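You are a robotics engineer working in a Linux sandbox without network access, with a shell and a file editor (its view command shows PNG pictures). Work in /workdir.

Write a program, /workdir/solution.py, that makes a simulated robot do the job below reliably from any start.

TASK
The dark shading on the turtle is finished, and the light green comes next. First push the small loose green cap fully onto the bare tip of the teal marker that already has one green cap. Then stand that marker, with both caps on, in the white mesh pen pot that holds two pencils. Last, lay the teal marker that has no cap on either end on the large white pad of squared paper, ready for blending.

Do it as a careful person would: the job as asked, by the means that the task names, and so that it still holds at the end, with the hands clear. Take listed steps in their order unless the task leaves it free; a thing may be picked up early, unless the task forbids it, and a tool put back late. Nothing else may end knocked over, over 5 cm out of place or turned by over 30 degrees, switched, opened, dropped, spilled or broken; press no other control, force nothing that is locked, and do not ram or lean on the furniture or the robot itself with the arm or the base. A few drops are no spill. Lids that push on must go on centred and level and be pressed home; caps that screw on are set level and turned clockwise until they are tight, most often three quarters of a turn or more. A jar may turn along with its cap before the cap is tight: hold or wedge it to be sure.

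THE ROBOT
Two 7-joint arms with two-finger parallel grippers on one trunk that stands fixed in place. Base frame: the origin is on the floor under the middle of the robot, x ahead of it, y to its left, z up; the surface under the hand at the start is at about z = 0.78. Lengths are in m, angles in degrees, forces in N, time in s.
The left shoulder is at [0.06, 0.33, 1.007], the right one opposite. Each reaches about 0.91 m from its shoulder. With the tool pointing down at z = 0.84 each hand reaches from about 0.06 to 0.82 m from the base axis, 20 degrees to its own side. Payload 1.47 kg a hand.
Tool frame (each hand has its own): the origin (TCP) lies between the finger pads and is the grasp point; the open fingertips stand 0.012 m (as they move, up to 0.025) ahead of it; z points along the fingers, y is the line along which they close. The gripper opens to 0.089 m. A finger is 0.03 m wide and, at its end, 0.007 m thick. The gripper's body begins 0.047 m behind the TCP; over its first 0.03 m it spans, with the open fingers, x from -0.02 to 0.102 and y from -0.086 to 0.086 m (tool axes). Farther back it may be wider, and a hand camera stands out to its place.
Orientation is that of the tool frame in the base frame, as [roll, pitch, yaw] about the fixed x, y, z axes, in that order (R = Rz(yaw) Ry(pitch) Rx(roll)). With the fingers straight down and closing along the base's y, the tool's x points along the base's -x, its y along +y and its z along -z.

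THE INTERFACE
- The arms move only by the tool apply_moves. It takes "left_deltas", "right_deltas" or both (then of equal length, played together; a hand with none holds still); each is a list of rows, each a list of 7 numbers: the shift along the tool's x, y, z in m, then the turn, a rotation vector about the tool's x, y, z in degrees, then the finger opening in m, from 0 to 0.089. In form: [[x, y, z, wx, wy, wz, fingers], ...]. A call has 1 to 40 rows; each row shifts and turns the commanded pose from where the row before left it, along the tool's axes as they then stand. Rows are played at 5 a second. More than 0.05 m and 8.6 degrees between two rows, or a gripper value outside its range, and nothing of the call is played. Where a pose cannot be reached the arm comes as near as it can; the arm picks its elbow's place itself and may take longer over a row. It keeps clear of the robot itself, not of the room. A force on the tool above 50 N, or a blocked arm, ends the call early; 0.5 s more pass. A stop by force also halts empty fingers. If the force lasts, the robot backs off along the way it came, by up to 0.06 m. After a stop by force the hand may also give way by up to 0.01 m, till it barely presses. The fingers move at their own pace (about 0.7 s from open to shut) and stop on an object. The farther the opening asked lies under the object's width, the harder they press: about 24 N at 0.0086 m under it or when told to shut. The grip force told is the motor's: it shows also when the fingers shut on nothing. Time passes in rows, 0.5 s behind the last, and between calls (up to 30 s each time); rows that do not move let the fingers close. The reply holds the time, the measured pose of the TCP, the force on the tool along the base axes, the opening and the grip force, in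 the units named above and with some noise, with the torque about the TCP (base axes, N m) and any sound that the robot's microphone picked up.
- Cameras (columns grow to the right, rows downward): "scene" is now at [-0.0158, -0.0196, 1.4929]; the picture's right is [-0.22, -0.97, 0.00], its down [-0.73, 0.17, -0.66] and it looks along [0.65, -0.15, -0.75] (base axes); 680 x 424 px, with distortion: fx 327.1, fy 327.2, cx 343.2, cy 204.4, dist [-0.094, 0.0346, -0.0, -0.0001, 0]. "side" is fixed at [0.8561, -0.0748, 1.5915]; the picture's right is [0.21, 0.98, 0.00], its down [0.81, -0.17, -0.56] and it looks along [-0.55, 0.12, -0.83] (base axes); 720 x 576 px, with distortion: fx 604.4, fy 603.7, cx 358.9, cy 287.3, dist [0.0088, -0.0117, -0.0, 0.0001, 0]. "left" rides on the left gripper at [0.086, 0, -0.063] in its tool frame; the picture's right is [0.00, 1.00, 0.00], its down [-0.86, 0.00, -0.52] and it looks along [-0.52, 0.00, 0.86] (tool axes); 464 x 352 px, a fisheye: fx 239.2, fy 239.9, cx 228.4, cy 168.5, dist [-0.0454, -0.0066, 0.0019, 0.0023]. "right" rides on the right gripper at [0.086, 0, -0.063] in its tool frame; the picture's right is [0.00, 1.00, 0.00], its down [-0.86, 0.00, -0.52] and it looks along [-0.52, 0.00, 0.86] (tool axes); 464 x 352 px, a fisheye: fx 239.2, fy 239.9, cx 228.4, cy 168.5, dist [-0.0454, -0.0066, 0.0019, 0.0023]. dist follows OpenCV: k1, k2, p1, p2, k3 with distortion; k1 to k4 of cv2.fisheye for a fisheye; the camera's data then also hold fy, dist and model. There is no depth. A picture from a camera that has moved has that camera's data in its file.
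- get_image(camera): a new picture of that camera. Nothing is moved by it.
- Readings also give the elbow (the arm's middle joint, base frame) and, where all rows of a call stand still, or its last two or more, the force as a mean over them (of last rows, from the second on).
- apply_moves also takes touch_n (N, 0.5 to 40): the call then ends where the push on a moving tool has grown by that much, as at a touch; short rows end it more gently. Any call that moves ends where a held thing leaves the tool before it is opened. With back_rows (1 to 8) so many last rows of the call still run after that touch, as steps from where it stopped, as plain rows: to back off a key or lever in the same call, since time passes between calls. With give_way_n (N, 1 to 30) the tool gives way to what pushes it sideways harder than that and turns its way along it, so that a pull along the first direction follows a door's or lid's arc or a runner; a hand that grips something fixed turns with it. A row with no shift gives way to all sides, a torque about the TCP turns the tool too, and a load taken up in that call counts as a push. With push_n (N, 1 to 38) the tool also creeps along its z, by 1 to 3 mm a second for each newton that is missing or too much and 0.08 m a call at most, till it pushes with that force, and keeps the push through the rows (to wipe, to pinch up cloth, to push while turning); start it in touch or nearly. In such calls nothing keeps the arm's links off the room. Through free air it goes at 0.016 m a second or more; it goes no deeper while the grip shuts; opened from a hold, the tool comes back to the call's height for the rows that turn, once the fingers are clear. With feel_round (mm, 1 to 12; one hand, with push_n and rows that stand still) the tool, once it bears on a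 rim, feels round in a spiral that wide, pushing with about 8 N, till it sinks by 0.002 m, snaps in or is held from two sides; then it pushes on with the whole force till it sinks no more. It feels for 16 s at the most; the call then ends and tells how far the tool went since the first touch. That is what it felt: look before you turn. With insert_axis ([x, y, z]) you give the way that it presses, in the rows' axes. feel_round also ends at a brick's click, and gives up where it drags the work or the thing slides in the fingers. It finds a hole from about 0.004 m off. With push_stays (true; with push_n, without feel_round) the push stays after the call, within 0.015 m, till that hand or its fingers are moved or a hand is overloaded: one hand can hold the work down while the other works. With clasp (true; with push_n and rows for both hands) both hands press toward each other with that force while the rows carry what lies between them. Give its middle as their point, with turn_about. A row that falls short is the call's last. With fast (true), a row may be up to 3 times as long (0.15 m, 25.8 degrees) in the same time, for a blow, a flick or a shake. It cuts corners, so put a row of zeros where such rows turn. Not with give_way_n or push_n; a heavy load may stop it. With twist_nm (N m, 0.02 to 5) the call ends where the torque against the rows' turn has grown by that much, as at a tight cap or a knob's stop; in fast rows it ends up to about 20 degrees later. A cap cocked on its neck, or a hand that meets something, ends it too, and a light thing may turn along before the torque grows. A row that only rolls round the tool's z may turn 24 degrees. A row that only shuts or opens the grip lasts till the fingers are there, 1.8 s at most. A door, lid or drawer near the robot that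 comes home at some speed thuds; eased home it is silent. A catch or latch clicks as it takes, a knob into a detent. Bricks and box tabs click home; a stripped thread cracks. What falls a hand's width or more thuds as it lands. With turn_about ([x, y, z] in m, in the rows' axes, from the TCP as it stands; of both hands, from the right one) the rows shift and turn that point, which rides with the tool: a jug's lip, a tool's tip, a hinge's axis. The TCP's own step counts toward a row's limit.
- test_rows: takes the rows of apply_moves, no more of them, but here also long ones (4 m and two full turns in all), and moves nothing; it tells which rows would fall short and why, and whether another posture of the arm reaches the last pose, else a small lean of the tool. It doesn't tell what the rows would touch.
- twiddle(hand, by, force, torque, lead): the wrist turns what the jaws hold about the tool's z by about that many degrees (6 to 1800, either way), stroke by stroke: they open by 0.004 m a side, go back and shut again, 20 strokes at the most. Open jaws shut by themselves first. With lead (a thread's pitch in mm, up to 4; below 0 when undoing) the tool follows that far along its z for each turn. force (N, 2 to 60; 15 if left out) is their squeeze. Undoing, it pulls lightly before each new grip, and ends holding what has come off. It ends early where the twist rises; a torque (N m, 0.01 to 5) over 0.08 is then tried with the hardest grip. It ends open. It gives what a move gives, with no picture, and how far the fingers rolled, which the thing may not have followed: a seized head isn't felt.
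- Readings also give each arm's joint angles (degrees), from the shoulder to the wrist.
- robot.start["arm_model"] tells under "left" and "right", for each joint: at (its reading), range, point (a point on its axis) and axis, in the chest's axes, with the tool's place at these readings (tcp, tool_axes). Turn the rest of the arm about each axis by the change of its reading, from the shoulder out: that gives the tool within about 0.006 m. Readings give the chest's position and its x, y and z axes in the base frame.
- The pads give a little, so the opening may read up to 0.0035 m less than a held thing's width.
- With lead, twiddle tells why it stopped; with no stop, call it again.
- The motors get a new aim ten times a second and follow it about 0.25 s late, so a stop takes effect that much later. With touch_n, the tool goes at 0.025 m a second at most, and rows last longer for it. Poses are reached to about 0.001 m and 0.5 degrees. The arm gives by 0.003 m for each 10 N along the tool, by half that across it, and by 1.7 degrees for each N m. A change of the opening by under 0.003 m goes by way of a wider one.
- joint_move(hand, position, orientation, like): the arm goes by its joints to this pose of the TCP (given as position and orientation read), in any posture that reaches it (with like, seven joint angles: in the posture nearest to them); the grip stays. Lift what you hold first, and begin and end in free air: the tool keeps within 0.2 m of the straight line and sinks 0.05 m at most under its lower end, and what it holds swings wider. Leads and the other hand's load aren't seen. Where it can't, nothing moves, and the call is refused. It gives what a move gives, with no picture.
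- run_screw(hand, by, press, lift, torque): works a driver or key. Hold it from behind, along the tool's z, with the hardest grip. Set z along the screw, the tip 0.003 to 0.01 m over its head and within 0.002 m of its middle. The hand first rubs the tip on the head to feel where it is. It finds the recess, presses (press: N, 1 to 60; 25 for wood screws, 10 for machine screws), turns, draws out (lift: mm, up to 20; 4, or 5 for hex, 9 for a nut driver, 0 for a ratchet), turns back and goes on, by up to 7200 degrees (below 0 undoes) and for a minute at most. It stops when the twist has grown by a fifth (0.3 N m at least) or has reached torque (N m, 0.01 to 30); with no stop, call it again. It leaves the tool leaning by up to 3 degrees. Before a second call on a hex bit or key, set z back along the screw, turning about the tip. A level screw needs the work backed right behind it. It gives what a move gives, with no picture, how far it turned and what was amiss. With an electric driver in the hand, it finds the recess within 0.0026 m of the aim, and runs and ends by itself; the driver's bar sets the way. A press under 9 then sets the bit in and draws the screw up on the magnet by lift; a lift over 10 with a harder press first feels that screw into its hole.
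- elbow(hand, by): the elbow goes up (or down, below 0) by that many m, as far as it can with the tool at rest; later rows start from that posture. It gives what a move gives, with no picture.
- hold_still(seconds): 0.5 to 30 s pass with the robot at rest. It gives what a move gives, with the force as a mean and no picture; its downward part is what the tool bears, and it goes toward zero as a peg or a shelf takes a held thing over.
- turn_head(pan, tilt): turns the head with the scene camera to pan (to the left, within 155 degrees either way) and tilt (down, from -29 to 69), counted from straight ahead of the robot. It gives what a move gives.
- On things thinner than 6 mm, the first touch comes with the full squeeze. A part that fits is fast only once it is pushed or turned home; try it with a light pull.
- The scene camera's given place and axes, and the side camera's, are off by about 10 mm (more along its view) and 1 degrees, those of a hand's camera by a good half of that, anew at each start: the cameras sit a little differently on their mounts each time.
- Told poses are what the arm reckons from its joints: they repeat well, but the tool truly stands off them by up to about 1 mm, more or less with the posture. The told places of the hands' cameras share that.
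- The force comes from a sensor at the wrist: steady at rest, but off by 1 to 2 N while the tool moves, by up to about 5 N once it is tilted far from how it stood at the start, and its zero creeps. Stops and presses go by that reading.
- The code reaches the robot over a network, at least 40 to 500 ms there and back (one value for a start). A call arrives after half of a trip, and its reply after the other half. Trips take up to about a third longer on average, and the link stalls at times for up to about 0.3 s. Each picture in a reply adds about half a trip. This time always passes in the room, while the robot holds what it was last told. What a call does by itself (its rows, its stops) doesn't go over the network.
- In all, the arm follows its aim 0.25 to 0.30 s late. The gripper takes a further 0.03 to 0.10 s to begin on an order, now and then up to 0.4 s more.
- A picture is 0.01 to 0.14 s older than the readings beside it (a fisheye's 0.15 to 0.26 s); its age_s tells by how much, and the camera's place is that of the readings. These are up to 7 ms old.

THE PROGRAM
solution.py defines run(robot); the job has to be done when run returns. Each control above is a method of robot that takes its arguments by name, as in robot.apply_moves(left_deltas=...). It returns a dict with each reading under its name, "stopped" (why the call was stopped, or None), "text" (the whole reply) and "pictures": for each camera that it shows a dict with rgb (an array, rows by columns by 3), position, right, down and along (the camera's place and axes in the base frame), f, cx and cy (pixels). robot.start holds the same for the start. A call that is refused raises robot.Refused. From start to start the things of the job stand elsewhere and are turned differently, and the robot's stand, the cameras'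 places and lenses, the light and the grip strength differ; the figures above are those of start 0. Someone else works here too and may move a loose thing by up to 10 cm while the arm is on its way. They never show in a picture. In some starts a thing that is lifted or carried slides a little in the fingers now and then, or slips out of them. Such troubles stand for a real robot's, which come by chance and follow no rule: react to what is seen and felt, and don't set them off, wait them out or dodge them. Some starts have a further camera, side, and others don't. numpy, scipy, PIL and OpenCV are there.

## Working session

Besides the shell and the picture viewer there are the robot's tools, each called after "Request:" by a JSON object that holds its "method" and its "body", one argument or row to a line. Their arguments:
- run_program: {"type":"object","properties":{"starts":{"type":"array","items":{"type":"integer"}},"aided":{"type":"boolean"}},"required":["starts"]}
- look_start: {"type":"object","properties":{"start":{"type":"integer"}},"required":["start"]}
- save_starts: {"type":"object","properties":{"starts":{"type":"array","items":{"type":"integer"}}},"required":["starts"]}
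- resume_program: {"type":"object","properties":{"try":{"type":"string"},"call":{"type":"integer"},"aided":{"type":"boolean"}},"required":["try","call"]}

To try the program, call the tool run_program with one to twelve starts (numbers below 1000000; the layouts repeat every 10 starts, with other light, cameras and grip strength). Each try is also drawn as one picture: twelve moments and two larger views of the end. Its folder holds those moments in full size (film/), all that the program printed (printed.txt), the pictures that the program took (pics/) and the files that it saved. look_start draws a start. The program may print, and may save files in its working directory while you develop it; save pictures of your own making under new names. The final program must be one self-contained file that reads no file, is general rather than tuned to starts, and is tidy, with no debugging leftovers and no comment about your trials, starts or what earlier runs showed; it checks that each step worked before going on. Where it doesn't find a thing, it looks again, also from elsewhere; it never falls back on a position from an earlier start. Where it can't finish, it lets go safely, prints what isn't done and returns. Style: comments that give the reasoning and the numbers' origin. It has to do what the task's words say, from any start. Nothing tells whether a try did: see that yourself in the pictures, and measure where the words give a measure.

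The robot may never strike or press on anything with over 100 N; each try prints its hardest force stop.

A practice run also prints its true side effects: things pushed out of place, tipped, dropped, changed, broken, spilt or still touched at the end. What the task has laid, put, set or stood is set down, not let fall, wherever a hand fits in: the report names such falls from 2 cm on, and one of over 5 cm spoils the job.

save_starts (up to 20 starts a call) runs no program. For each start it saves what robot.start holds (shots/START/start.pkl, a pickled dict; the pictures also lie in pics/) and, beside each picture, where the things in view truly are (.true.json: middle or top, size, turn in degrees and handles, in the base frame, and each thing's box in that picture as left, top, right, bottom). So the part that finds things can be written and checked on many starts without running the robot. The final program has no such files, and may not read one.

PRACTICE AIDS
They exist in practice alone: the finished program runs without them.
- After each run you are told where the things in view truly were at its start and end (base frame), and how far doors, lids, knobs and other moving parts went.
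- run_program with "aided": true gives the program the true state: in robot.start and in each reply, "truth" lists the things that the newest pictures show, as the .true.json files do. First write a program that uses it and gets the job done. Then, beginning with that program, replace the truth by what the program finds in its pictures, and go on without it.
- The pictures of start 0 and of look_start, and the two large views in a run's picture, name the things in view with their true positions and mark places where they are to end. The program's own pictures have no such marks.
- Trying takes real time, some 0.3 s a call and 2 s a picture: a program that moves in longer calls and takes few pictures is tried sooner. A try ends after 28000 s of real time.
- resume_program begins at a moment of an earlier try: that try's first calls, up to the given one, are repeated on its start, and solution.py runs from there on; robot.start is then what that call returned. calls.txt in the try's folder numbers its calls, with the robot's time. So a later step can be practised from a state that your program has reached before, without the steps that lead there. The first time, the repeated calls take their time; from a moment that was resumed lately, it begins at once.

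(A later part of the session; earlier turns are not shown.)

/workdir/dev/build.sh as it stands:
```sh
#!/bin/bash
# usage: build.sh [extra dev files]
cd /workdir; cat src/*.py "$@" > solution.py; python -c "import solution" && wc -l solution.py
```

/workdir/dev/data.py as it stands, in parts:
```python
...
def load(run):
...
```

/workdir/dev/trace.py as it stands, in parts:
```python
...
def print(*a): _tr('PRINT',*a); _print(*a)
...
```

Request:
{"method": "run_program", "body": {
  "starts": [5400,5411,5422,5433,5444,5455,5466,5477,5488,5499]
}}

```text
start 5400: the program ran to its end; ended at 201 s after 90 calls; force stops 0; side effects: none; picture: runs/029_start5400/film.png
truly, at the start (base frame, m): dark green marker middle [0.622, 0.178, 0.786], turned -126.0 degrees; pen pot top [0.315, -0.197, 0.784], turned -129.0 degrees; light green marker middle [0.36, 0.115, 0.786], turned 0.0 degrees; grid paper pad middle [0.543, -0.082, 0.782], turned 90.0 degrees; pencil middle [0.308, -0.213, 0.857], turned -129.0 degrees; pencil middle [0.3, -0.207, 0.857], turned -129.0 degrees; pen pot middle [0.315, -0.197, 0.829], turned -129.0 degrees; dark green brush tip cap middle [0.42, -0.08, 0.797], turned -90.0 degrees; turtle card strip middle [0.549, -0.115, 0.784], its own corners [[0.638, -0.178, 0.784], [0.512, -0.012, 0.784], [0.459, -0.051, 0.784], [0.585, -0.218, 0.784]], 100% lying open; white card panel middle [0.548, -0.295, 0.78], its own corners [[0.48, -0.25, 0.78], [0.483, -0.345, 0.78], [0.616, -0.34, 0.78], [0.613, -0.245, 0.78]], 100% lying open; dark green fine tip cap middle [0.559, 0.222, 0.787], turned 54.0 degrees; green card strip middle [0.54, -0.41, 0.78], its own corners [[0.488, -0.375, 0.78], [0.483, -0.435, 0.78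], [0.592, -0.445, 0.78], [0.597, -0.385, 0.78]], 100% lying open; thanks stamp middle [0.645, 0.335, 0.789], turned -82.0 degrees; square punch lever middle [0.754, -0.3, 0.833], turned to -0.0 degrees (shut 0.0, open 20.0); stamp scrubber middle [0.525, 0.44, 0.786], turned -88.0 degrees; square punch middle [0.755, -0.3, 0.803], turned -90.0 degrees
truly, at the end (base frame, m): dark green marker middle [0.296, -0.18, 0.878], turned -39.0 degrees; pen pot top [0.315, -0.197, 0.784], turned -129.0 degrees; light green marker middle [0.576, -0.053, 0.79], turned 34.0 degrees; grid paper pad middle [0.543, -0.082, 0.782], turned 90.0 degrees; spray button middle [0.53, 0.575, 0.892], slid to -0.0 (shut 0.0, open 0.006); stamp cleaner spray middle [0.53, 0.575, 0.83], turned -90.0 degrees; dotted embossing plate middle [0.525, -0.575, 0.783], turned -88.0 degrees; gift box lid middle [0.525, 0.74, 0.816], turned -84.0 degrees; stamp scrubber middle [0.525, 0.44, 0.786], turned -88.0 degrees; gift box middle [0.525, 0.74, 0.8], turned -84.0 degrees; green card strip middle [0.54, -0.41, 0.78], its own corners [[0.488, -0.375, 0.78], [0.483, -0.435, 0.78], [0.592, -0.445, 0.78], [0.597, -0.385, 0.78]], 100% lying open; pencil middle [0.308, -0.213, 0.857], turned -129.0 degrees; dark green brush tip cap middle [0.296, -0.18, 0.925], turned -129.0 degrees; pencil middle [0.3, -0.207, 0.857], turned -129.0 degrees; star stamp middle [0.645, 0.505, 0.789], turned -70.0 degrees; pen pot middle [0.315, -0.197, 0.829], turned -129.0 degrees
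truly, parts that move: square punch lever turns from 0 (shut) to 20 (open) degrees: -0 at the start, -0 to -0 on the way, -0 at the end; spray button slides from 0 (shut) to 6 (open) mm: -0 at the start, -0 to -0 on the way, -0 at the end; square punch ram slides from 0 (shut) to 8 (open) mm: -0 at the start, -0 to -0 on the way, -0 at the end; turtle stamp case lid turns from 0 (shut) to 178 (open) degrees: -0 at the start, -0 to -0 on the way, -0 at the end
The job is done.

start 5411: the program ran to its end; ended at 235 s after 97 calls; force stops 0; side effects: none; picture: runs/029_start5411/film.png
truly, at the start (base frame, m): dark green marker middle [0.672, 0.228, 0.786], turned -126.0 degrees; pen pot top [0.402, -0.113, 0.784], turned -4.0 degrees; light green marker middle [0.41, 0.165, 0.786], turned 0.0 degrees; grid paper pad middle [0.612, -0.093, 0.782], turned -88.0 degrees; pencil middle [0.418, -0.119, 0.857], turned -3.0 degrees; pencil middle [0.419, -0.109, 0.857], turned -4.0 degrees; pen pot middle [0.402, -0.113, 0.829], turned -4.0 degrees; spray button middle [0.58, 0.625, 0.892], slid to -0.0 (shut 0.0, open 0.006); stamp cleaner spray middle [0.58, 0.625, 0.83], turned -90.0 degrees; dark green brush tip cap middle [0.47, -0.03, 0.797], turned -90.0 degrees; gift box lid middle [0.575, 0.79, 0.816], turned -84.0 degrees; stamp scrubber middle [0.575, 0.49, 0.786], turned -88.0 degrees; gift box middle [0.575, 0.79, 0.8], turned -84.0 degrees; white card panel middle [0.598, -0.245, 0.78], its own corners [[0.53, -0.2, 0.78], [0.533, -0.295, 0.78], [0.666, -0.29, 0.78], [0.663, -0.195, 0.78]], 100% lying open; turtle card strip middle [0.605, -0.061, 0.784], its own corners [[0.513, -0.001, 0.784], [0.646, -0.162, 0.784],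 [0.697, -0.12, 0.784], [0.564, 0.041, 0.784]], 100% lying open; green card strip middle [0.59, -0.36, 0.78], its own corners [[0.538, -0.325, 0.78], [0.533, -0.385, 0.78], [0.642, -0.395, 0.78], [0.647, -0.335, 0.78]], 100% lying open
truly, at the end (base frame, m): dark green marker middle [0.401, -0.086, 0.878], turned -94.0 degrees; pen pot top [0.402, -0.113, 0.784], turned -4.0 degrees; light green marker middle [0.567, -0.099, 0.79], turned 37.0 degrees; grid paper pad middle [0.612, -0.093, 0.782], turned -88.0 degrees; spray button middle [0.58, 0.625, 0.892], slid to -0.0 (shut 0.0, open 0.006); stamp cleaner spray middle [0.58, 0.625, 0.83], turned -90.0 degrees; dotted embossing plate middle [0.575, -0.525, 0.783], turned -88.0 degrees; stamp scrubber middle [0.575, 0.49, 0.786], turned -88.0 degrees; gift box lid middle [0.575, 0.79, 0.816], turned -84.0 degrees; gift box middle [0.575, 0.79, 0.8], turned -84.0 degrees
truly, parts that move: spray button slides from 0 (shut) to 6 (open) mm: -0 at the start, -0 to -0 on the way, -0 at the end; square punch ram slides from 0 (shut) to 8 (open) mm: -0 at the start, -0 to -0 on the way, -0 at the end; square punch lever turns from 0 (shut) to 20 (open) degrees: -0 at the start, -0 to -0 on the way, -0 at the end; turtle stamp case lid turns from 0 (shut) to 178 (open) degrees: -0 at the start, -0 to -0 on the way, -0 at the end
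While standing it in the pot: the marker with the green cap met something on its way down.
The job is done.

start 5422: the program ran to its end; ended at 229 s after 98 calls; force stops 0; side effects: none; picture: runs/029_start5422/film.png
truly, at the start (base frame, m): dark green marker middle [0.722, 0.228, 0.786], turned -126.0 degrees; pen pot top [0.379, -0.388, 0.784], turned -137.0 degrees; light green marker middle [0.46, 0.165, 0.786], turned 0.0 degrees; grid paper pad middle [0.666, -0.161, 0.782], turned 108.0 degrees; spray button middle [0.63, 0.625, 0.892], slid to -0.0 (shut 0.0, open 0.006); pencil middle [0.363, -0.396, 0.857], turned -136.0 degrees; pencil middle [0.37, -0.403, 0.857], turned -137.0 degrees; pen pot middle [0.379, -0.388, 0.829], turned -137.0 degrees; dark green brush tip cap middle [0.52, -0.03, 0.797], turned -90.0 degrees; stamp cleaner spray middle [0.63, 0.625, 0.83], turned -90.0 degrees; gift box lid middle [0.625, 0.79, 0.816], turned -84.0 degrees; white card panel middle [0.648, -0.245, 0.78], its own corners [[0.58, -0.2, 0.78], [0.583, -0.295, 0.78], [0.716, -0.29, 0.78], [0.713, -0.195, 0.78]], 100% lying open; gift box middle [0.625, 0.79, 0.8], turned -84.0 degrees; turtle card strip middle [0.682, -0.19, 0.784], its own corners [[0.787, -0.222, 0.784], [0.615, -0.104, 0.784], [0.577, -0.158, 0.784], [0.749, -0.277, 0.784]], 100% lying open; stamp scrubber middle [0.625, 0.49, 0.786], turned -88.0 degrees; green card strip middle [0.64, -0.36, 0.78], its own corners [[0.588, -0.325, 0.78], [0.583, -0.385, 0.78], [0.692, -0.395, 0.78], [0.697, -0.335, 0.78]], 100% lying open
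truly, at the end (base frame, m): dark green marker middle [0.361, -0.367, 0.878], turned 132.0 degrees; pen pot top [0.379, -0.388, 0.784], turned -137.0 degrees; light green marker middle [0.674, -0.119, 0.79], turned 57.0 degrees; grid paper pad middle [0.666, -0.161, 0.782], turned 109.0 degrees; dark green brush tip cap middle [0.361, -0.367, 0.925], turned 132.0 degrees; pencil middle [0.37, -0.403, 0.857], turned -137.0 degrees; pencil middle [0.363, -0.396, 0.857], turned -136.0 degrees; pen pot middle [0.379, -0.388, 0.829], turned -137.0 degrees; dark green fine tip cap middle [0.361, -0.367, 0.801], turned -48.0 degrees; spray button middle [0.63, 0.625, 0.892], slid to -0.0 (shut 0.0, open 0.006); stamp cleaner spray middle [0.63, 0.625, 0.83], turned -90.0 degrees; dotted embossing plate middle [0.625, -0.525, 0.783], turned -88.0 degrees; stamp scrubber middle [0.625, 0.49, 0.786], turned -88.0 degrees; gift box lid middle [0.625, 0.79, 0.816], turned -84.0 degrees
truly, parts that move: spray button slides from 0 (shut) to 6 (open) mm: -0 at the start, -0 to -0 on the way, -0 at the end; square punch ram slides from 0 (shut) to 8 (open) mm: -0 at the start, -0 to -0 on the way, -0 at the end; square punch lever turns from 0 (shut) to 20 (open) degrees: -0 at the start, -0 to -0 on the way, -0 at the end; turtle stamp case lid turns from 0 (shut) to 178 (open) degrees: -0 at the start, -0 to -0 on the way, -0 at the end
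The job is done.

start 5433: the program ran to its end; ended at 197 s after 89 calls; force stops 0; side effects: none; picture: runs/029_start5433/film.png
truly, at the start (base frame, m): dark green marker middle [0.672, 0.278, 0.786], turned -126.0 degrees; pen pot top [0.467, -0.246, 0.784], turned -1.0 degrees; light green marker middle [0.41, 0.215, 0.786], turned 0.0 degrees; grid paper pad middle [0.604, 0.0, 0.782], turned -3.0 degrees; pencil middle [0.484, -0.241, 0.857], turned -2.0 degrees; pencil middle [0.483, -0.252, 0.857], turned -1.0 degrees; pen pot middle [0.467, -0.246, 0.829], turned -1.0 degrees; dark green brush tip cap middle [0.47, 0.02, 0.797], turned -90.0 degrees; turtle card strip middle [0.571, -0.004, 0.784], its own corners [[0.502, -0.09, 0.784], [0.676, 0.026, 0.784], [0.639, 0.082, 0.784], [0.466, -0.035, 0.784]], 100% lying open; white card panel middle [0.598, -0.195, 0.78], its own corners [[0.53, -0.15, 0.78], [0.533, -0.245, 0.78], [0.666, -0.24, 0.78], [0.663, -0.145, 0.78]], 100% lying open; spray button middle [0.58, 0.675, 0.892], slid to -0.0 (shut 0.0, open 0.006); green card strip middle [0.59, -0.31, 0.78], its own corners [[0.538, -0.275, 0.78], [0.533, -0.335, 0.78], [0.642, -0.345, 0.78], [0.647, -0.285, 0.78]], 100% lying open; stamp cleaner spray middle [0.58, 0.675, 0.83], turned -90.0 degrees; stamp scrubber middle [0.575, 0.54, 0.786], turned -88.0 degrees; square punch ram middle [0.778, -0.2, 0.814], slid to -0.0 (shut 0.0, open 0.008); gift box lid middle [0.575, 0.84, 0.816], turned -84.0 degrees
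truly, at the end (base frame, m): dark green marker middle [0.469, -0.268, 0.878], turned 90.0 degrees; pen pot top [0.467, -0.246, 0.784], turned -1.0 degrees; light green marker middle [0.63, -0.03, 0.79], turned -58.0 degrees; grid paper pad middle [0.604, 0.0, 0.782], turned -3.0 degrees; spray button middle [0.58, 0.675, 0.892], slid to -0.0 (shut 0.0, open 0.006); stamp cleaner spray middle [0.58, 0.675, 0.83], turned -90.0 degrees; dark green brush tip cap middle [0.469, -0.268, 0.925], turned -180.0 degrees; stamp scrubber middle [0.575, 0.54, 0.786], turned -88.0 degrees; dotted embossing plate middle [0.575, -0.475, 0.783], turned -88.0 degrees; pencil middle [0.483, -0.252, 0.857], turned -1.0 degrees; pencil middle [0.484, -0.241, 0.857], turned -2.0 degrees; dark green fine tip cap middle [0.469, -0.268, 0.801], turned -90.0 degrees; pen pot middle [0.467, -0.246, 0.829], turned -1.0 degrees; gift box lid middle [0.575, 0.84, 0.816], turned -84.0 degrees
truly, parts that move: spray button slides from 0 (shut) to 6 (open) mm: -0 at the start, -0 to -0 on the way, -0 at the end; square punch ram slides from 0 (shut) to 8 (open) mm: -0 at the start, -0 to -0 on the way, -0 at the end; square punch lever turns from 0 (shut) to 20 (open) degrees: -0 at the start, -0 to -0 on the way, -0 at the end; turtle stamp case lid turns from 0 (shut) to 178 (open) degrees: -0 at the start, -0 to -0 on the way, -0 at the end
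The job is done.

start 5444: the program ran to its end; ended at 227 s after 102 calls; force stops 0; side effects: none; picture: runs/029_start5444/film.png
truly, at the start (base frame, m): dark green marker middle [0.722, 0.228, 0.786], turned -126.0 degrees; pen pot top [0.378, -0.079, 0.784], turned -62.0 degrees; light green marker middle [0.46, 0.165, 0.786], turned 0.0 degrees; grid paper pad middle [0.65, -0.008, 0.782], turned -92.0 degrees; pencil middle [0.391, -0.091, 0.857], turned -62.0 degrees; pencil middle [0.381, -0.096, 0.857], turned -61.0 degrees; pen pot middle [0.378, -0.079, 0.829], turned -62.0 degrees; dark green brush tip cap middle [0.52, -0.03, 0.797], turned -90.0 degrees; white card panel middle [0.648, -0.245, 0.78], its own corners [[0.58, -0.2, 0.78], [0.583, -0.295, 0.78], [0.716, -0.29, 0.78], [0.713, -0.195, 0.78]], 100% lying open; turtle card strip middle [0.645, 0.025, 0.784], its own corners [[0.558, 0.091, 0.784], [0.678, -0.08, 0.784], [0.732, -0.042, 0.784], [0.612, 0.129, 0.784]], 100% lying open; dark green fine tip cap middle [0.659, 0.272, 0.787], turned 54.0 degrees; green card strip middle [0.64, -0.36, 0.78], its own corners [[0.588, -0.325, 0.78], [0.583, -0.385, 0.78], [0.692, -0.395, 0.78], [0.697, -0.335, 0.78]], 100% lying open; stamp scrubber middle [0.625, 0.49, 0.786], turned -88.0 degrees
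truly, at the end (base frame, m): dark green marker middle [0.361, -0.091, 0.878], turned -150.0 degrees; light green marker middle [0.609, -0.022, 0.79], turned 37.0 degrees; grid paper pad middle [0.65, -0.008, 0.782], turned -92.0 degrees; spray button middle [0.63, 0.625, 0.892], slid to -0.0 (shut 0.0, open 0.006); stamp cleaner spray middle [0.63, 0.625, 0.83], turned -90.0 degrees; dotted embossing plate middle [0.625, -0.525, 0.783], turned -88.0 degrees; stamp scrubber middle [0.625, 0.49, 0.786], turned -88.0 degrees
truly, parts that move: spray button slides from 0 (shut) to 6 (open) mm: -0 at the start, -0 to -0 on the way, -0 at the end; square punch lever turns from 0 (shut) to 20 (open) degrees: -0 at the start, -0 to -0 on the way, -0 at the end; square punch ram slides from 0 (shut) to 8 (open) mm: -0 at the start, -0 to -0 on the way, -0 at the end; turtle stamp case lid turns from 0 (shut) to 178 (open) degrees: -0 at the start, -0 to -0 on the way, -0 at the end
The job is done.

start 5455: the program ran to its end; ended at 263 s after 98 calls; force stops 0; side effects: none; picture: runs/029_start5455/film.png
truly, at the start (base frame, m): dark green marker middle [0.622, 0.228, 0.786], turned -126.0 degrees; pen pot top [0.352, -0.26, 0.784], turned 77.0 degrees; light green marker middle [0.36, 0.165, 0.786], turned 0.0 degrees; grid paper pad middle [0.55, -0.101, 0.782], turned 180.0 degrees; pencil middle [0.361, -0.245, 0.857], turned 77.0 degrees; pencil middle [0.351, -0.243, 0.857], turned 76.0 degrees; pen pot middle [0.352, -0.26, 0.829], turned 77.0 degrees; dark green brush tip cap middle [0.42, -0.03, 0.797], turned -90.0 degrees; white card panel middle [0.548, -0.245, 0.78], its own corners [[0.48, -0.2, 0.78], [0.483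, -0.295, 0.78], [0.616, -0.29, 0.78], [0.613, -0.195, 0.78]], 100% lying open; turtle card strip middle [0.583, -0.095, 0.784], its own corners [[0.647, -0.006, 0.784], [0.479, -0.131, 0.784], [0.519, -0.184, 0.784], [0.686, -0.059, 0.784]], 100% lying open; green card strip middle [0.54, -0.36, 0.78], its own corners [[0.488, -0.325, 0.78], [0.483, -0.385, 0.78], [0.592, -0.395, 0.78], [0.597, -0.335, 0.78]], 100% lying open; dark green fine tip cap middle [0.559, 0.272, 0.787], turned 54.0 degrees; square punch lever middle [0.754, -0.25, 0.833], turned to -0.0 degrees (shut 0.0, open 20.0); square punch middle [0.755, -0.25, 0.803], turned -90.0 degrees; turtle stamp middle [0.744, 0.121, 0.789], turned -40.0 degrees; thanks stamp middle [0.645, 0.385, 0.789], turned -82.0 degrees
truly, at the end (base frame, m): dark green marker middle [0.376, -0.265, 0.878], turned -102.0 degrees; pen pot top [0.352, -0.26, 0.784], turned 77.0 degrees; light green marker middle [0.517, -0.076, 0.79], turned 130.0 degrees; grid paper pad middle [0.55, -0.101, 0.782], turned 180.0 degrees; spray button middle [0.53, 0.625, 0.892], slid to -0.0 (shut 0.0, open 0.006); stamp cleaner spray middle [0.53, 0.625, 0.83], turned -90.0 degrees; dark green brush tip cap middle [0.376, -0.265, 0.925], turned 168.0 degrees; dotted embossing plate middle [0.525, -0.525, 0.783], turned -88.0 degrees; stamp scrubber middle [0.525, 0.49, 0.786], turned -88.0 degrees; gift box lid middle [0.525, 0.79, 0.816], turned -84.0 degrees; pencil middle [0.361, -0.245, 0.857], turned 77.0 degrees; pencil middle [0.351, -0.243, 0.857], turned 76.0 degrees; pen pot middle [0.352, -0.26, 0.829], turned 77.0 degrees; gift box middle [0.525, 0.79, 0.8], turned -84.0 degrees; dark green fine tip cap middle [0.376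, -0.265, 0.801], turned 78.0 degrees; green card strip middle [0.54, -0.36, 0.78], its own corners [[0.488, -0.325, 0.78], [0.483, -0.385, 0.78], [0.592, -0.395, 0.78], [0.597, -0.335, 0.78]], 100% lying open
truly, parts that move: square punch lever turns from 0 (shut) to 20 (open) degrees: -0 at the start, -0 to -0 on the way, -0 at the end; spray button slides from 0 (shut) to 6 (open) mm: -0 at the start, -0 to -0 on the way, -0 at the end; square punch ram slides from 0 (shut) to 8 (open) mm: -0 at the start, -0 to -0 on the way, -0 at the end; embossing machine crank turns from 0 (shut) to 360 (open) degrees: -0 at the start, -0 to -0 on the way, -0 at the end; rubber roller turns from 0 (shut) to 360 (open) degrees: -0 at the start, -0 to -0 on the way, -0 at the end; steel roller turns from 0 (shut) to 360 (open) degrees: -0 at the start, -0 to -0 on the way, -0 at the end; turtle stamp case lid turns from 0 (shut) to 178 (open) degrees: -0 at the start, -0 to -0 on the way, -0 at the end
The job is done.

start 5466: the program ran to its end; ended at 207 s after 90 calls; force stops 0; side effects: none; picture: runs/029_start5466/film.png
truly, at the start (base frame, m): dark green marker middle [0.672, 0.228, 0.786], turned -126.0 degrees; pen pot top [0.438, -0.35, 0.784], turned 109.0 degrees; light green marker middle [0.41, 0.165, 0.786], turned 0.0 degrees; grid paper pad middle [0.647, -0.05, 0.782], turned -2.0 degrees; pencil middle [0.437, -0.333, 0.857], turned 110.0 degrees; pencil middle [0.427, -0.336, 0.857], turned 109.0 degrees; spray button middle [0.58, 0.625, 0.892], slid to -0.0 (shut 0.0, open 0.006); pen pot middle [0.438, -0.35, 0.829], turned 109.0 degrees; stamp cleaner spray middle [0.58, 0.625, 0.83], turned -90.0 degrees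; dark green brush tip cap middle [0.47, -0.03, 0.797], turned -90.0 degrees; white card panel middle [0.598, -0.245, 0.78], its own corners [[0.53, -0.2, 0.78], [0.533, -0.295, 0.78], [0.666, -0.29, 0.78], [0.663, -0.195, 0.78]], 100% lying open; green card strip middle [0.59, -0.36, 0.78], its own corners [[0.538, -0.325, 0.78], [0.533, -0.385, 0.78], [0.642, -0.395, 0.78], [0.647, -0.335, 0.78]], 100% lying open; stamp scrubber middle [0.575, 0.49, 0.786], turned -88.0 degrees; gift box lid middle [0.575, 0.79, 0.816], turned -84.0 degrees; turtle card strip middle [0.614, -0.055, 0.784], its own corners [[0.547, -0.142, 0.784], [0.719, -0.022, 0.784], [0.681, 0.032, 0.784], [0.509, -0.087, 0.784]], 100% lying open; gift box middle [0.575, 0.79, 0.8], turned -84.0 degrees
truly, at the end (base frame, m): dark green marker middle [0.416, -0.359, 0.878], turned -162.0 degrees; pen pot top [0.438, -0.35, 0.784], turned 109.0 degrees; light green marker middle [0.678, -0.077, 0.79], turned -57.0 degrees; grid paper pad middle [0.647, -0.05, 0.782], turned -2.0 degrees; dark green brush tip cap middle [0.416, -0.359, 0.925], turned 109.0 degrees; spray button middle [0.58, 0.625, 0.892], slid to -0.0 (shut 0.0, open 0.006); pencil middle [0.427, -0.336, 0.857], turned 109.0 degrees; pencil middle [0.437, -0.333, 0.857], turned 110.0 degrees; dark green fine tip cap middle [0.416, -0.359, 0.801], turned 18.0 degrees; pen pot middle [0.438, -0.35, 0.829], turned 109.0 degrees; stamp cleaner spray middle [0.58, 0.625, 0.83], turned -90.0 degrees; dotted embossing plate middle [0.575, -0.525, 0.783], turned -88.0 degrees; stamp scrubber middle [0.575, 0.49, 0.786], turned -88.0 degrees; gift box lid middle [0.575, 0.79, 0.816], turned -84.0 degrees; gift box middle [0.575, 0.79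, 0.8], turned -84.0 degrees
truly, parts that move: spray button slides from 0 (shut) to 6 (open) mm: -0 at the start, -0 to -0 on the way, -0 at the end; square punch ram slides from 0 (shut) to 8 (open) mm: -0 at the start, -0 to -0 on the way, -0 at the end; square punch lever turns from 0 (shut) to 20 (open) degrees: -0 at the start, -0 to -0 on the way, -0 at the end; turtle stamp case lid turns from 0 (shut) to 178 (open) degrees: -0 at the start, -0 to -0 on the way, -0 at the end
The job is done.

start 5477: the program ran to its end; ended at 233 s after 90 calls; force stops 0; side effects: none; picture: runs/029_start5477/film.png
truly, at the start (base frame, m): dark green marker middle [0.622, 0.178, 0.786], turned -126.0 degrees; pen pot top [0.367, -0.356, 0.784], turned -31.0 degrees; light green marker middle [0.36, 0.115, 0.786], turned 0.0 degrees; grid paper pad middle [0.553, -0.065, 0.782], turned 76.0 degrees; pencil middle [0.384, -0.36, 0.857], turned -31.0 degrees; pencil middle [0.378, -0.369, 0.857], turned -31.0 degrees; white card panel middle [0.548, -0.295, 0.78], its own corners [[0.48, -0.25, 0.78], [0.483, -0.345, 0.78], [0.616, -0.34, 0.78], [0.613, -0.245, 0.78]], 100% lying open; pen pot middle [0.367, -0.356, 0.829], turned -31.0 degrees; green card strip middle [0.54, -0.41, 0.78], its own corners [[0.488, -0.375, 0.78], [0.483, -0.435, 0.78], [0.592, -0.445, 0.78], [0.597, -0.385, 0.78]], 100% lying open; square punch lever middle [0.754, -0.3, 0.833], turned to -0.0 degrees (shut 0.0, open 20.0); turtle card strip middle [0.551, -0.098, 0.784], its own corners [[0.622, -0.181, 0.784], [0.54, 0.011, 0.784], [0.479, -0.015, 0.784], [0.562, -0.207, 0.784]], 100% lying open; dark green fine tip cap middle [0.559, 0.222, 0.787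], turned 54.0 degrees; dark green brush tip cap middle [0.42, -0.08, 0.797], turned -90.0 degrees; square punch middle [0.755, -0.3, 0.803], turned -90.0 degrees; dotted embossing plate middle [0.525, -0.575, 0.783], turned -88.0 degrees; small white card middle [0.66, -0.565, 0.78], its own corners [[0.625, -0.503, 0.78], [0.619, -0.623, 0.78], [0.695, -0.627, 0.78], [0.701, -0.507, 0.78]], 100% lying open
truly, at the end (base frame, m): dark green marker middle [0.379, -0.336, 0.878], turned -120.0 degrees; pen pot top [0.367, -0.356, 0.784], turned -31.0 degrees; light green marker middle [0.588, -0.043, 0.79], turned 21.0 degrees; grid paper pad middle [0.553, -0.065, 0.782], turned 76.0 degrees; spray button middle [0.53, 0.575, 0.892], slid to -0.0 (shut 0.0, open 0.006); dark green brush tip cap middle [0.379, -0.336, 0.925], turned -120.0 degrees; pencil middle [0.378, -0.369, 0.857], turned -31.0 degrees; pencil middle [0.384, -0.36, 0.857], turned -31.0 degrees; stamp cleaner spray middle [0.53, 0.575, 0.83], turned -90.0 degrees; pen pot middle [0.367, -0.356, 0.829], turned -31.0 degrees; dotted embossing plate middle [0.525, -0.575, 0.783], turned -88.0 degrees; dark green fine tip cap middle [0.379, -0.336, 0.801], turned 60.0 degrees; gift box lid middle [0.525, 0.74, 0.816], turned -84.0 degrees; stamp scrubber middle [0.525, 0.44, 0.786], turned -88.0 degrees; gift box middle [0.525, 0.74, 0.8], turned -84.0 degrees; green card strip middle [0.54, -0.41, 0.78], its own corners [[0.488, -0.375, 0.78], [0.483, -0.435, 0.78], [0.592, -0.445, 0.78], [0.597, -0.385, 0.78]], 100% lying open
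truly, parts that move: square punch lever turns from 0 (shut) to 20 (open) degrees: -0 at the start, -0 to -0 on the way, -0 at the end; spray button slides from 0 (shut) to 6 (open) mm: -0 at the start, -0 to -0 on the way, -0 at the end; square punch ram slides from 0 (shut) to 8 (open) mm: -0 at the start, -0 to -0 on the way, -0 at the end; turtle stamp case lid turns from 0 (shut) to 178 (open) degrees: -0 at the start, -0 to -0 on the way, -0 at the end
The job is done.

start 5488: the program ran to its end; ended at 198 s after 88 calls; force stops 0; side effects: none; picture: runs/029_start5488/film.png
truly, at the start (base frame, m): dark green marker middle [0.722, 0.178, 0.786], turned -126.0 degrees; pen pot top [0.497, -0.145, 0.784], turned 6.0 degrees; light green marker middle [0.46, 0.115, 0.786], turned 0.0 degrees; grid paper pad middle [0.696, -0.008, 0.782], turned -92.0 degrees; pencil middle [0.514, -0.149, 0.857], turned 6.0 degrees; pencil middle [0.513, -0.138, 0.857], turned 6.0 degrees; pen pot middle [0.497, -0.145, 0.829], turned 6.0 degrees; dark green brush tip cap middle [0.52, -0.08, 0.797], turned -90.0 degrees; dark green fine tip cap middle [0.659, 0.222, 0.787], turned 54.0 degrees; stamp scrubber middle [0.625, 0.44, 0.786], turned -88.0 degrees; white card panel middle [0.648, -0.295, 0.78], its own corners [[0.58, -0.25, 0.78], [0.583, -0.345, 0.78], [0.716, -0.34, 0.78], [0.713, -0.245, 0.78]], 100% lying open; thanks stamp middle [0.745, 0.335, 0.789], turned -82.0 degrees; spray button middle [0.63, 0.575, 0.892], slid to -0.0 (shut 0.0, open 0.006); green card strip middle [0.64, -0.41, 0.78], its own corners [[0.588, -0.375, 0.78], [0.583, -0.435, 0.78], [0.692, -0.445, 0.78], [0.697, -0.385, 0.78]], 100% lying open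; turtle card strip middle [0.692, 0.025, 0.784], its own corners [[0.605, 0.092, 0.784], [0.724, -0.08, 0.784], [0.779, -0.042, 0.784], [0.66, 0.13, 0.784]], 100% lying open; stamp cleaner spray middle [0.63, 0.575, 0.83], turned -90.0 degrees
truly, at the end (base frame, m): dark green marker middle [0.496, -0.121, 0.878], turned -174.0 degrees; pen pot top [0.497, -0.145, 0.784], turned 6.0 degrees; light green marker middle [0.651, -0.014, 0.79], turned 38.0 degrees; grid paper pad middle [0.696, -0.008, 0.782], turned -92.0 degrees; spray button middle [0.63, 0.575, 0.892], slid to -0.0 (shut 0.0, open 0.006); stamp cleaner spray middle [0.63, 0.575, 0.83], turned -90.0 degrees; dotted embossing plate middle [0.625, -0.575, 0.783], turned -88.0 degrees; gift box lid middle [0.625, 0.74, 0.816], turned -84.0 degrees; stamp scrubber middle [0.625, 0.44, 0.786], turned -88.0 degrees; gift box middle [0.625, 0.74, 0.8], turned -84.0 degrees
truly, parts that move: spray button slides from 0 (shut) to 6 (open) mm: -0 at the start, -0 to -0 on the way, -0 at the end; square punch ram slides from 0 (shut) to 8 (open) mm: -0 at the start, -0 to -0 on the way, -0 at the end; turtle stamp case lid turns from 0 (shut) to 178 (open) degrees: -0 at the start, -0 to -0 on the way, -0 at the end; square punch lever turns from 0 (shut) to 20 (open) degrees: -0 at the start, -0 to -0 on the way, -0 at the end
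The job is done.

start 5499: the program ran to its end; ended at 218 s after 88 calls; force stops 0; side effects: none; picture: runs/029_start5499/film.png
truly, at the start (base frame, m): dark green marker middle [0.621, 0.178, 0.786], turned -126.0 degrees; pen pot top [0.291, -0.125, 0.784], turned -154.0 degrees; light green marker middle [0.36, 0.115, 0.786], turned 0.0 degrees; grid paper pad middle [0.546, -0.04, 0.782], turned 6.0 degrees; pencil middle [0.278, -0.137, 0.857], turned -155.0 degrees; pencil middle [0.274, -0.127, 0.857], turned -154.0 degrees; pen pot middle [0.291, -0.125, 0.829], turned -154.0 degrees; dark green brush tip cap middle [0.42, -0.08, 0.797], turned -90.0 degrees; dark green fine tip cap middle [0.559, 0.222, 0.787], turned 54.0 degrees; turtle card strip middle [0.514, -0.049, 0.784], its own corners [[0.461, -0.145, 0.784], [0.613, -0.002, 0.784], [0.568, 0.046, 0.784], [0.415, -0.097, 0.784]], 100% lying open; stamp scrubber middle [0.525, 0.44, 0.786], turned -88.0 degrees; thanks stamp middle [0.645, 0.335, 0.789], turned -82.0 degrees; white card panel middle [0.548, -0.295, 0.78], its own corners [[0.48, -0.25, 0.78], [0.483, -0.345, 0.78], [0.616, -0.34, 0.78], [0.613, -0.245, 0.78]], 100% lying open; spray button middle [0.53, 0.575, 0.892], slid to -0.0 (shut 0.0, open 0.006); flower stamp middle [0.65, 0.425, 0.789], turned -100.0 degrees; green card strip middle [0.54, -0.41, 0.78], its own corners [[0.488, -0.375, 0.78], [0.483, -0.435, 0.78], [0.592, -0.445, 0.78], [0.597, -0.385, 0.78]], 100% lying open
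truly, at the end (base frame, m): dark green marker middle [0.304, -0.145, 0.878], turned -62.0 degrees; pen pot top [0.291, -0.125, 0.784], turned -154.0 degrees; light green marker middle [0.585, -0.062, 0.79], turned -44.0 degrees; grid paper pad middle [0.546, -0.04, 0.782], turned 6.0 degrees; spray button middle [0.53, 0.575, 0.892], slid to -0.0 (shut 0.0, open 0.006); stamp cleaner spray middle [0.53, 0.575, 0.83], turned -90.0 degrees; dotted embossing plate middle [0.525, -0.575, 0.783], turned -88.0 degrees; gift box lid middle [0.525, 0.74, 0.816], turned -84.0 degrees; stamp scrubber middle [0.525, 0.44, 0.786], turned -88.0 degrees; gift box middle [0.525, 0.74, 0.8], turned -84.0 degrees; green card strip middle [0.54, -0.41, 0.78], its own corners [[0.488, -0.375, 0.78], [0.483, -0.435, 0.78], [0.592, -0.445, 0.78], [0.597, -0.385, 0.78]], 100% lying open; star stamp middle [0.645, 0.505, 0.789], turned -70.0 degrees; small white card middle [0.66, -0.565, 0.78], its own corners [[0.625, -0.503, 0.78], [0.619, -0.623, 0.78], [0.695, -0.627, 0.78], [0.701, -0.507, 0.78]], 100% lying open
truly, parts that move: spray button slides from 0 (shut) to 6 (open) mm: -0 at the start, -0 to -0 on the way, -0 at the end; square punch ram slides from 0 (shut) to 8 (open) mm: -0 at the start, -0 to -0 on the way, -0 at the end; square punch lever turns from 0 (shut) to 20 (open) degrees: -0 at the start, -0 to -0 on the way, -0 at the end; embossing machine crank turns from 0 (shut) to 360 (open) degrees: -0 at the start, -0 to -0 on the way, -0 at the end; turtle stamp case lid turns from 0 (shut) to 178 (open) degrees: -0 at the start, -0 to -0 on the way, -0 at the end
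The job is done.
```

```bash
cd /workdir; sed -n '40,85p' runs/029_start5411/calls.txt | cut -c1-260; ls runs/029_start5411/pics | tail -30; ls runs/029_start5411/film
```

```text
40 98.0 s get_image
41 99.8 s apply_moves
42 101.9 s apply_moves
43 106.8 s apply_moves
44 109.8 s apply_moves
45 111.3 s apply_moves
46 113.2 s apply_moves
47 113.5 s get_image
48 114.0 s get_image
49 116.3 s apply_moves
50 116.7 s get_image
51 117.1 s get_image
52 119.0 s apply_moves
53 124.3 s apply_moves
54 128.3 s apply_moves
55 130.0 s apply_moves
56 132.3 s apply_moves
57 132.6 s get_image
58 133.0 s get_image
59 138.7 s apply_moves
60 145.3 s apply_moves
61 145.7 s get_image
62 146.2 s get_image
63 148.0 s apply_moves
64 150.9 s apply_moves
65 152.2 s apply_moves
66 153.9 s apply_moves
67 155.4 s apply_moves
68 155.7 s get_image
69 156.2 s get_image
70 158.0 s apply_moves
71 166.8 s apply_moves
72 170.8 s apply_moves
73 172.5 s apply_moves
74 174.7 s apply_moves
75 176.6 s apply_moves
76 177.0 s get_image
77 180.3 s apply_moves
78 180.6 s get_image
79 188.4 s apply_moves
80 188.7 s get_image
81 191.8 s apply_moves
82 196.7 s apply_moves
83 197.0 s get_image
84 198.8 s apply_moves
85 200.9 s apply_moves
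064_left.json
064_left.png
065_right.json
065_right.png
073_left.json
073_left.png
074_right.json
074_right.png
078_right.json
078_right.png
079_right.json
079_right.png
086_right.json
086_right.png
087_right.json
087_right.png
096_right.json
096_right.png
098_right.json
098_right.png
101_right.json
101_right.png
104_right.json
104_right.png
109_right.json
109_right.png
110_right.json
110_right.png
118_right.json
118_right.png
00_0s.png
01_19s.png
02_30s.png
03_47s.png
04_66s.png
05_90s.png
06_107s.png
07_132s.png
08_154s.png
09_177s.png
10_217s.png
11_235s.png
```

View /workdir/runs/029_start5411/film.png

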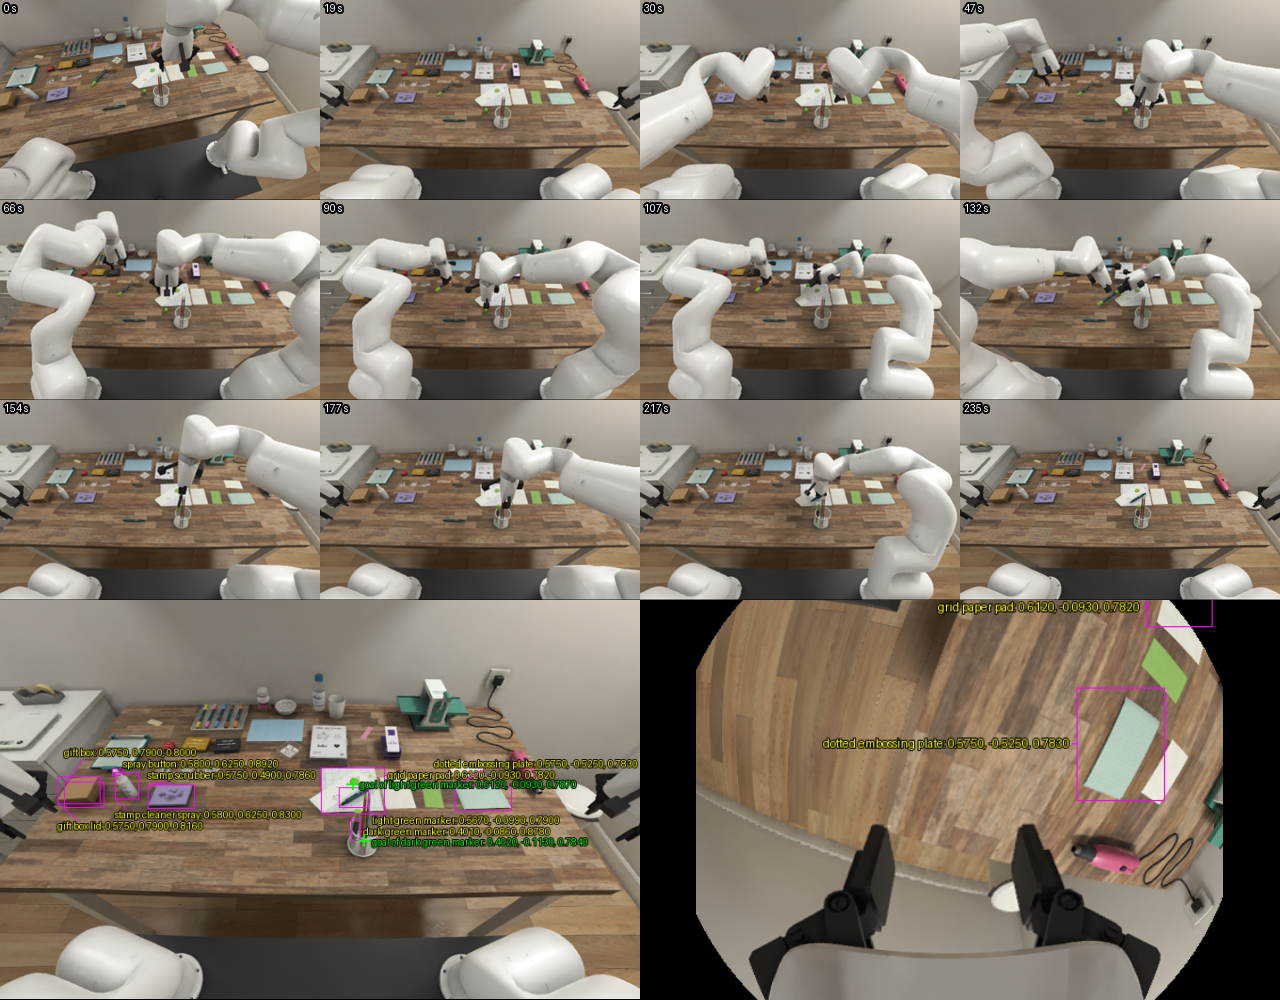

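```bash
cd /workdir; python - <<'E'
import cv2,numpy as np,json
d='runs/029_start5411/pics/'
ims=[]
for n in ['073_left','074_right','078_right','086_right','096_right','098_right']:
    im=cv2.imread(d+n+'.png'); cv2.putText(im,n,(4,14),0,0.45,(0,255,255),1); ims.append(im); j=json.load(open(d+n+'.json')); print(n,j['position'],j['along'])
cv2.imwrite('v/a.png',np.vstack([np.hstack(ims[:3]),np.hstack(ims[3:])]))
E
```

```text
073_left [0.5413, 0.0169, 1.0458] [-0.1501, 0.2474, -0.9572]
074_right [0.653, -0.0124, 0.9128] [-0.8604, 0.4483, -0.2424]
078_right [0.4049, -0.0081, 1.1169] [-0.0274, -0.5107, -0.8593]
086_right [0.4136, -0.0109, 1.1204] [-0.0486, -0.4748, -0.8787]
096_right [0.4005, -0.0272, 1.0484] [0.0031, -0.52, -0.8541]
098_right [0.5542, -0.0107, 1.0482] [0.2551, -0.4447, -0.8586]
```

View /workdir/v/a.png

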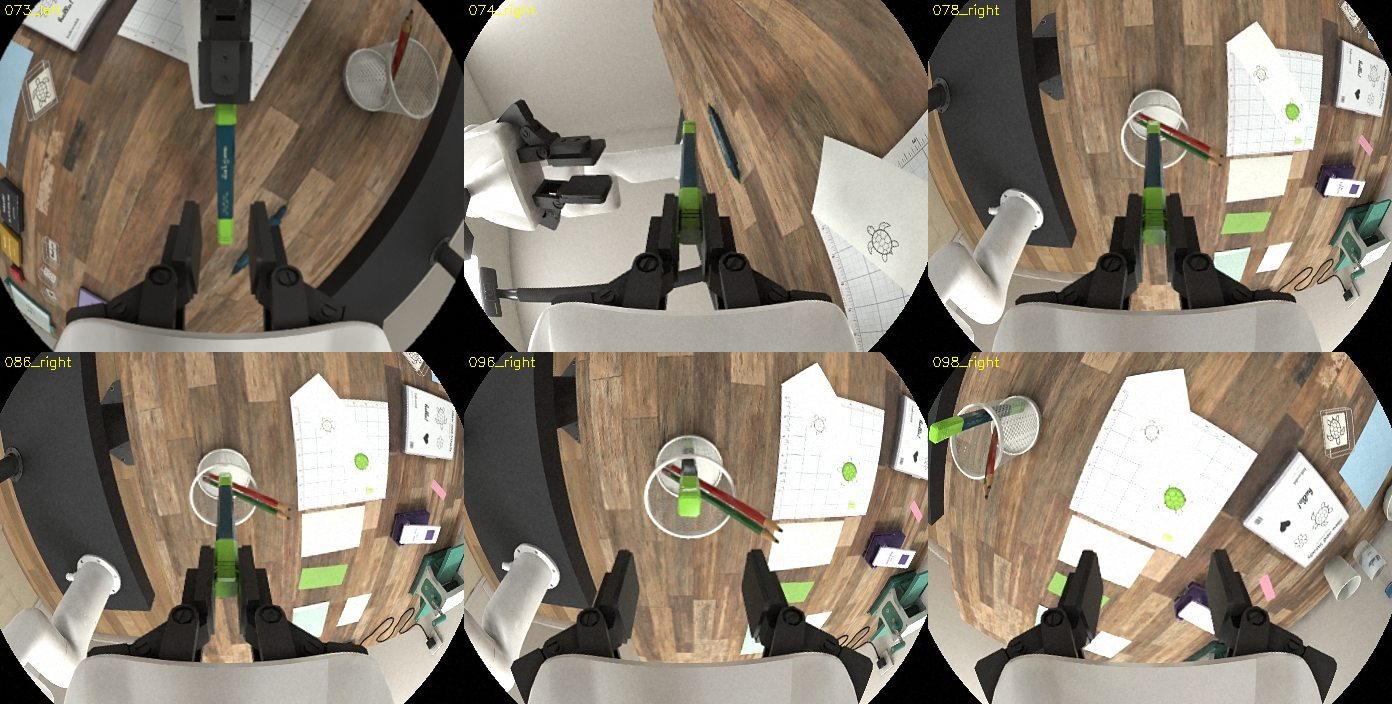

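```bash
cd /workdir; dev/build.sh dev/trace.py
```

```text
1837 solution.py
```

Request:
{"method": "run_program", "body": {
  "starts": [5411],
  "aided": true
}}

```text
start 5411: the program ran to its end; ended at 227 s after 90 calls; force stops 0; side effects: none; picture: runs/030_start5411/film.png
truly, at the start (base frame, m): dark green marker middle [0.672, 0.228, 0.786], turned -126.0 degrees; pen pot top [0.402, -0.113, 0.784], turned -4.0 degrees; light green marker middle [0.41, 0.165, 0.786], turned 0.0 degrees; grid paper pad middle [0.612, -0.093, 0.782], turned -88.0 degrees; pencil middle [0.418, -0.119, 0.857], turned -3.0 degrees; pencil middle [0.419, -0.109, 0.857], turned -4.0 degrees; pen pot middle [0.402, -0.113, 0.829], turned -4.0 degrees; spray button middle [0.58, 0.625, 0.892], slid to -0.0 (shut 0.0, open 0.006); stamp cleaner spray middle [0.58, 0.625, 0.83], turned -90.0 degrees; dark green brush tip cap middle [0.47, -0.03, 0.797], turned -90.0 degrees; gift box lid middle [0.575, 0.79, 0.816], turned -84.0 degrees; stamp scrubber middle [0.575, 0.49, 0.786], turned -88.0 degrees; gift box middle [0.575, 0.79, 0.8], turned -84.0 degrees; white card panel middle [0.598, -0.245, 0.78], its own corners [[0.53, -0.2, 0.78], [0.533, -0.295, 0.78], [0.666, -0.29, 0.78], [0.663, -0.195, 0.78]], 100% lying open; turtle card strip middle [0.605, -0.061, 0.784], its own corners [[0.513, -0.001, 0.784], [0.646, -0.162, 0.784], [0.697, -0.12, 0.784], [0.564, 0.041, 0.784]], 100% lying open; green card strip middle [0.59, -0.36, 0.78], its own corners [[0.538, -0.325, 0.78], [0.533, -0.385, 0.78], [0.642, -0.395, 0.78], [0.647, -0.335, 0.78]], 100% lying open
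truly, at the end (base frame, m): dark green marker middle [0.405, -0.087, 0.878], turned -96.0 degrees; pen pot top [0.402, -0.113, 0.784], turned -4.0 degrees; light green marker middle [0.567, -0.107, 0.79], turned 42.0 degrees; grid paper pad middle [0.612, -0.093, 0.782], turned -88.0 degrees; spray button middle [0.58, 0.625, 0.892], slid to -0.0 (shut 0.0, open 0.006); stamp cleaner spray middle [0.58, 0.625, 0.83], turned -90.0 degrees; dotted embossing plate middle [0.575, -0.525, 0.783], turned -88.0 degrees; stamp scrubber middle [0.575, 0.49, 0.786], turned -88.0 degrees; gift box lid middle [0.575, 0.79, 0.816], turned -84.0 degrees; gift box middle [0.575, 0.79, 0.8], turned -84.0 degrees
truly, parts that move: spray button slides from 0 (shut) to 6 (open) mm: -0 at the start, -0 to -0 on the way, -0 at the end; square punch ram slides from 0 (shut) to 8 (open) mm: -0 at the start, -0 to -0 on the way, -0 at the end; square punch lever turns from 0 (shut) to 20 (open) degrees: -0 at the start, -0 to -0 on the way, -0 at the end; turtle stamp case lid turns from 0 (shut) to 178 (open) degrees: -0 at the start, -0 to -0 on the way, -0 at the end
The job is done.
```

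```bash
cd /workdir; awk '$1>=46' runs/030_start5411/trace.txt | cut -c1-220; cp solution.py dev/sol_030.py
```

```text
48 t115 hold  M slid[-0.0,-0.3,-0.8] 0.3d err[1.2,0.3,0.3] 1deg C slid[0.4,0.7,-1.0] 1.0d err[0.4,0.0,-0.2] 1deg | miss[1.8,1.5,61.0] 1.1d
51 t118 hold  M slid[-0.2,0.0,0.4] -0.5d err[1.2,-0.4,0.1] 0deg C slid[-0.0,0.3,0.0] -0.3d err[0.9,-0.0,-0.8] 2deg | miss[-0.7,-0.7,34.6] 0.6d
53 t126 feel right 3 True left 3.9 gap [0.8,-0.7,0.9] [0.7, 0.1, 0.3]
54 t130 !! snap stopped in row 2 (right hand): it sank and bears again, or is held from two sides; the com 
55 t131 fingers left 0.025 0.0252
58 t134 hold  M slid[0.8,0.1,0.2] -1.6d err[1.0,0.5,-0.6] 1deg
59 t140 withdraw left
61 t147 hold  M slid[0.9,-0.9,-1.3] -1.7d err[0.2,-1.0,1.6] 2deg
62 t147 sight pot True [(0.66,0.36)] [402.0,-113.0,828.0] err[-0.3,-0.5,-0.4] 0deg  
65 t162 feel right 2.5 True left 13.7  [0.7, -0.4, 0.6]
66 t164 fingers right 0.025 0.0252
69 t168 sight pot True [(0.67,0.0)] [401.0,-113.0,828.0] err[-0.8,0.3,-0.4] 0deg  
69 t168 stands_in True err[-1.0,0.2,1.0] 2deg
71 t172 sight pad True [(0.85,0.0),(0.52,0.0)] [612.0,-92.0,784.0] err[-0.3,1.2,-0.4] 0deg  
73 t180 sight B True [(0.65,0.25),(0.64,0.26)] [410.0,148.0,786.0] err[-0.0,-3.7,-0.4] 180deg  
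75 t189 feel right 3 False left 1.3  [0.3, -0.7, 0.0]
77 t191 fingers right 0 0.0136
80 t197 hold  B slid[0.4,0.1,1.1] 0.4d err[2.3,-2.4,-1.6] 180deg
81 t197 sight pad True [(0.86,0.42),(0.6,0.26)] [611.0,-93.0,784.0] err[-0.8,0.5,-0.4] 0deg  
81 t197 sight pot True [(0.39,0.28)] [404.0,-114.0,828.0] err[1.5,-0.7,-0.4] 0deg  
84 t212 feel right 2.5 True left 11.0  [0.4, -0.5, 0.2]
85 t214 fingers right 0.025 0.0252
88 t218 sight pad True [(0.79,0.0),(0.59,0.0)] [612.0,-91.0,784.0] err[-0.0,1.7,-0.4] 0deg  
88 t218 sight B True [(0.89,0.0),(0.85,0.0)] [578.0,-120.0,789.0] err[2.1,-2.7,-0.9] 180deg  
88 t218 lies_on True [[-81.0,28.0,5.0],[12.0,-82.0,6.0]]
88 t218 withdraw left
90 t227 withdraw right
90 t227 PRINT The job is done.
```

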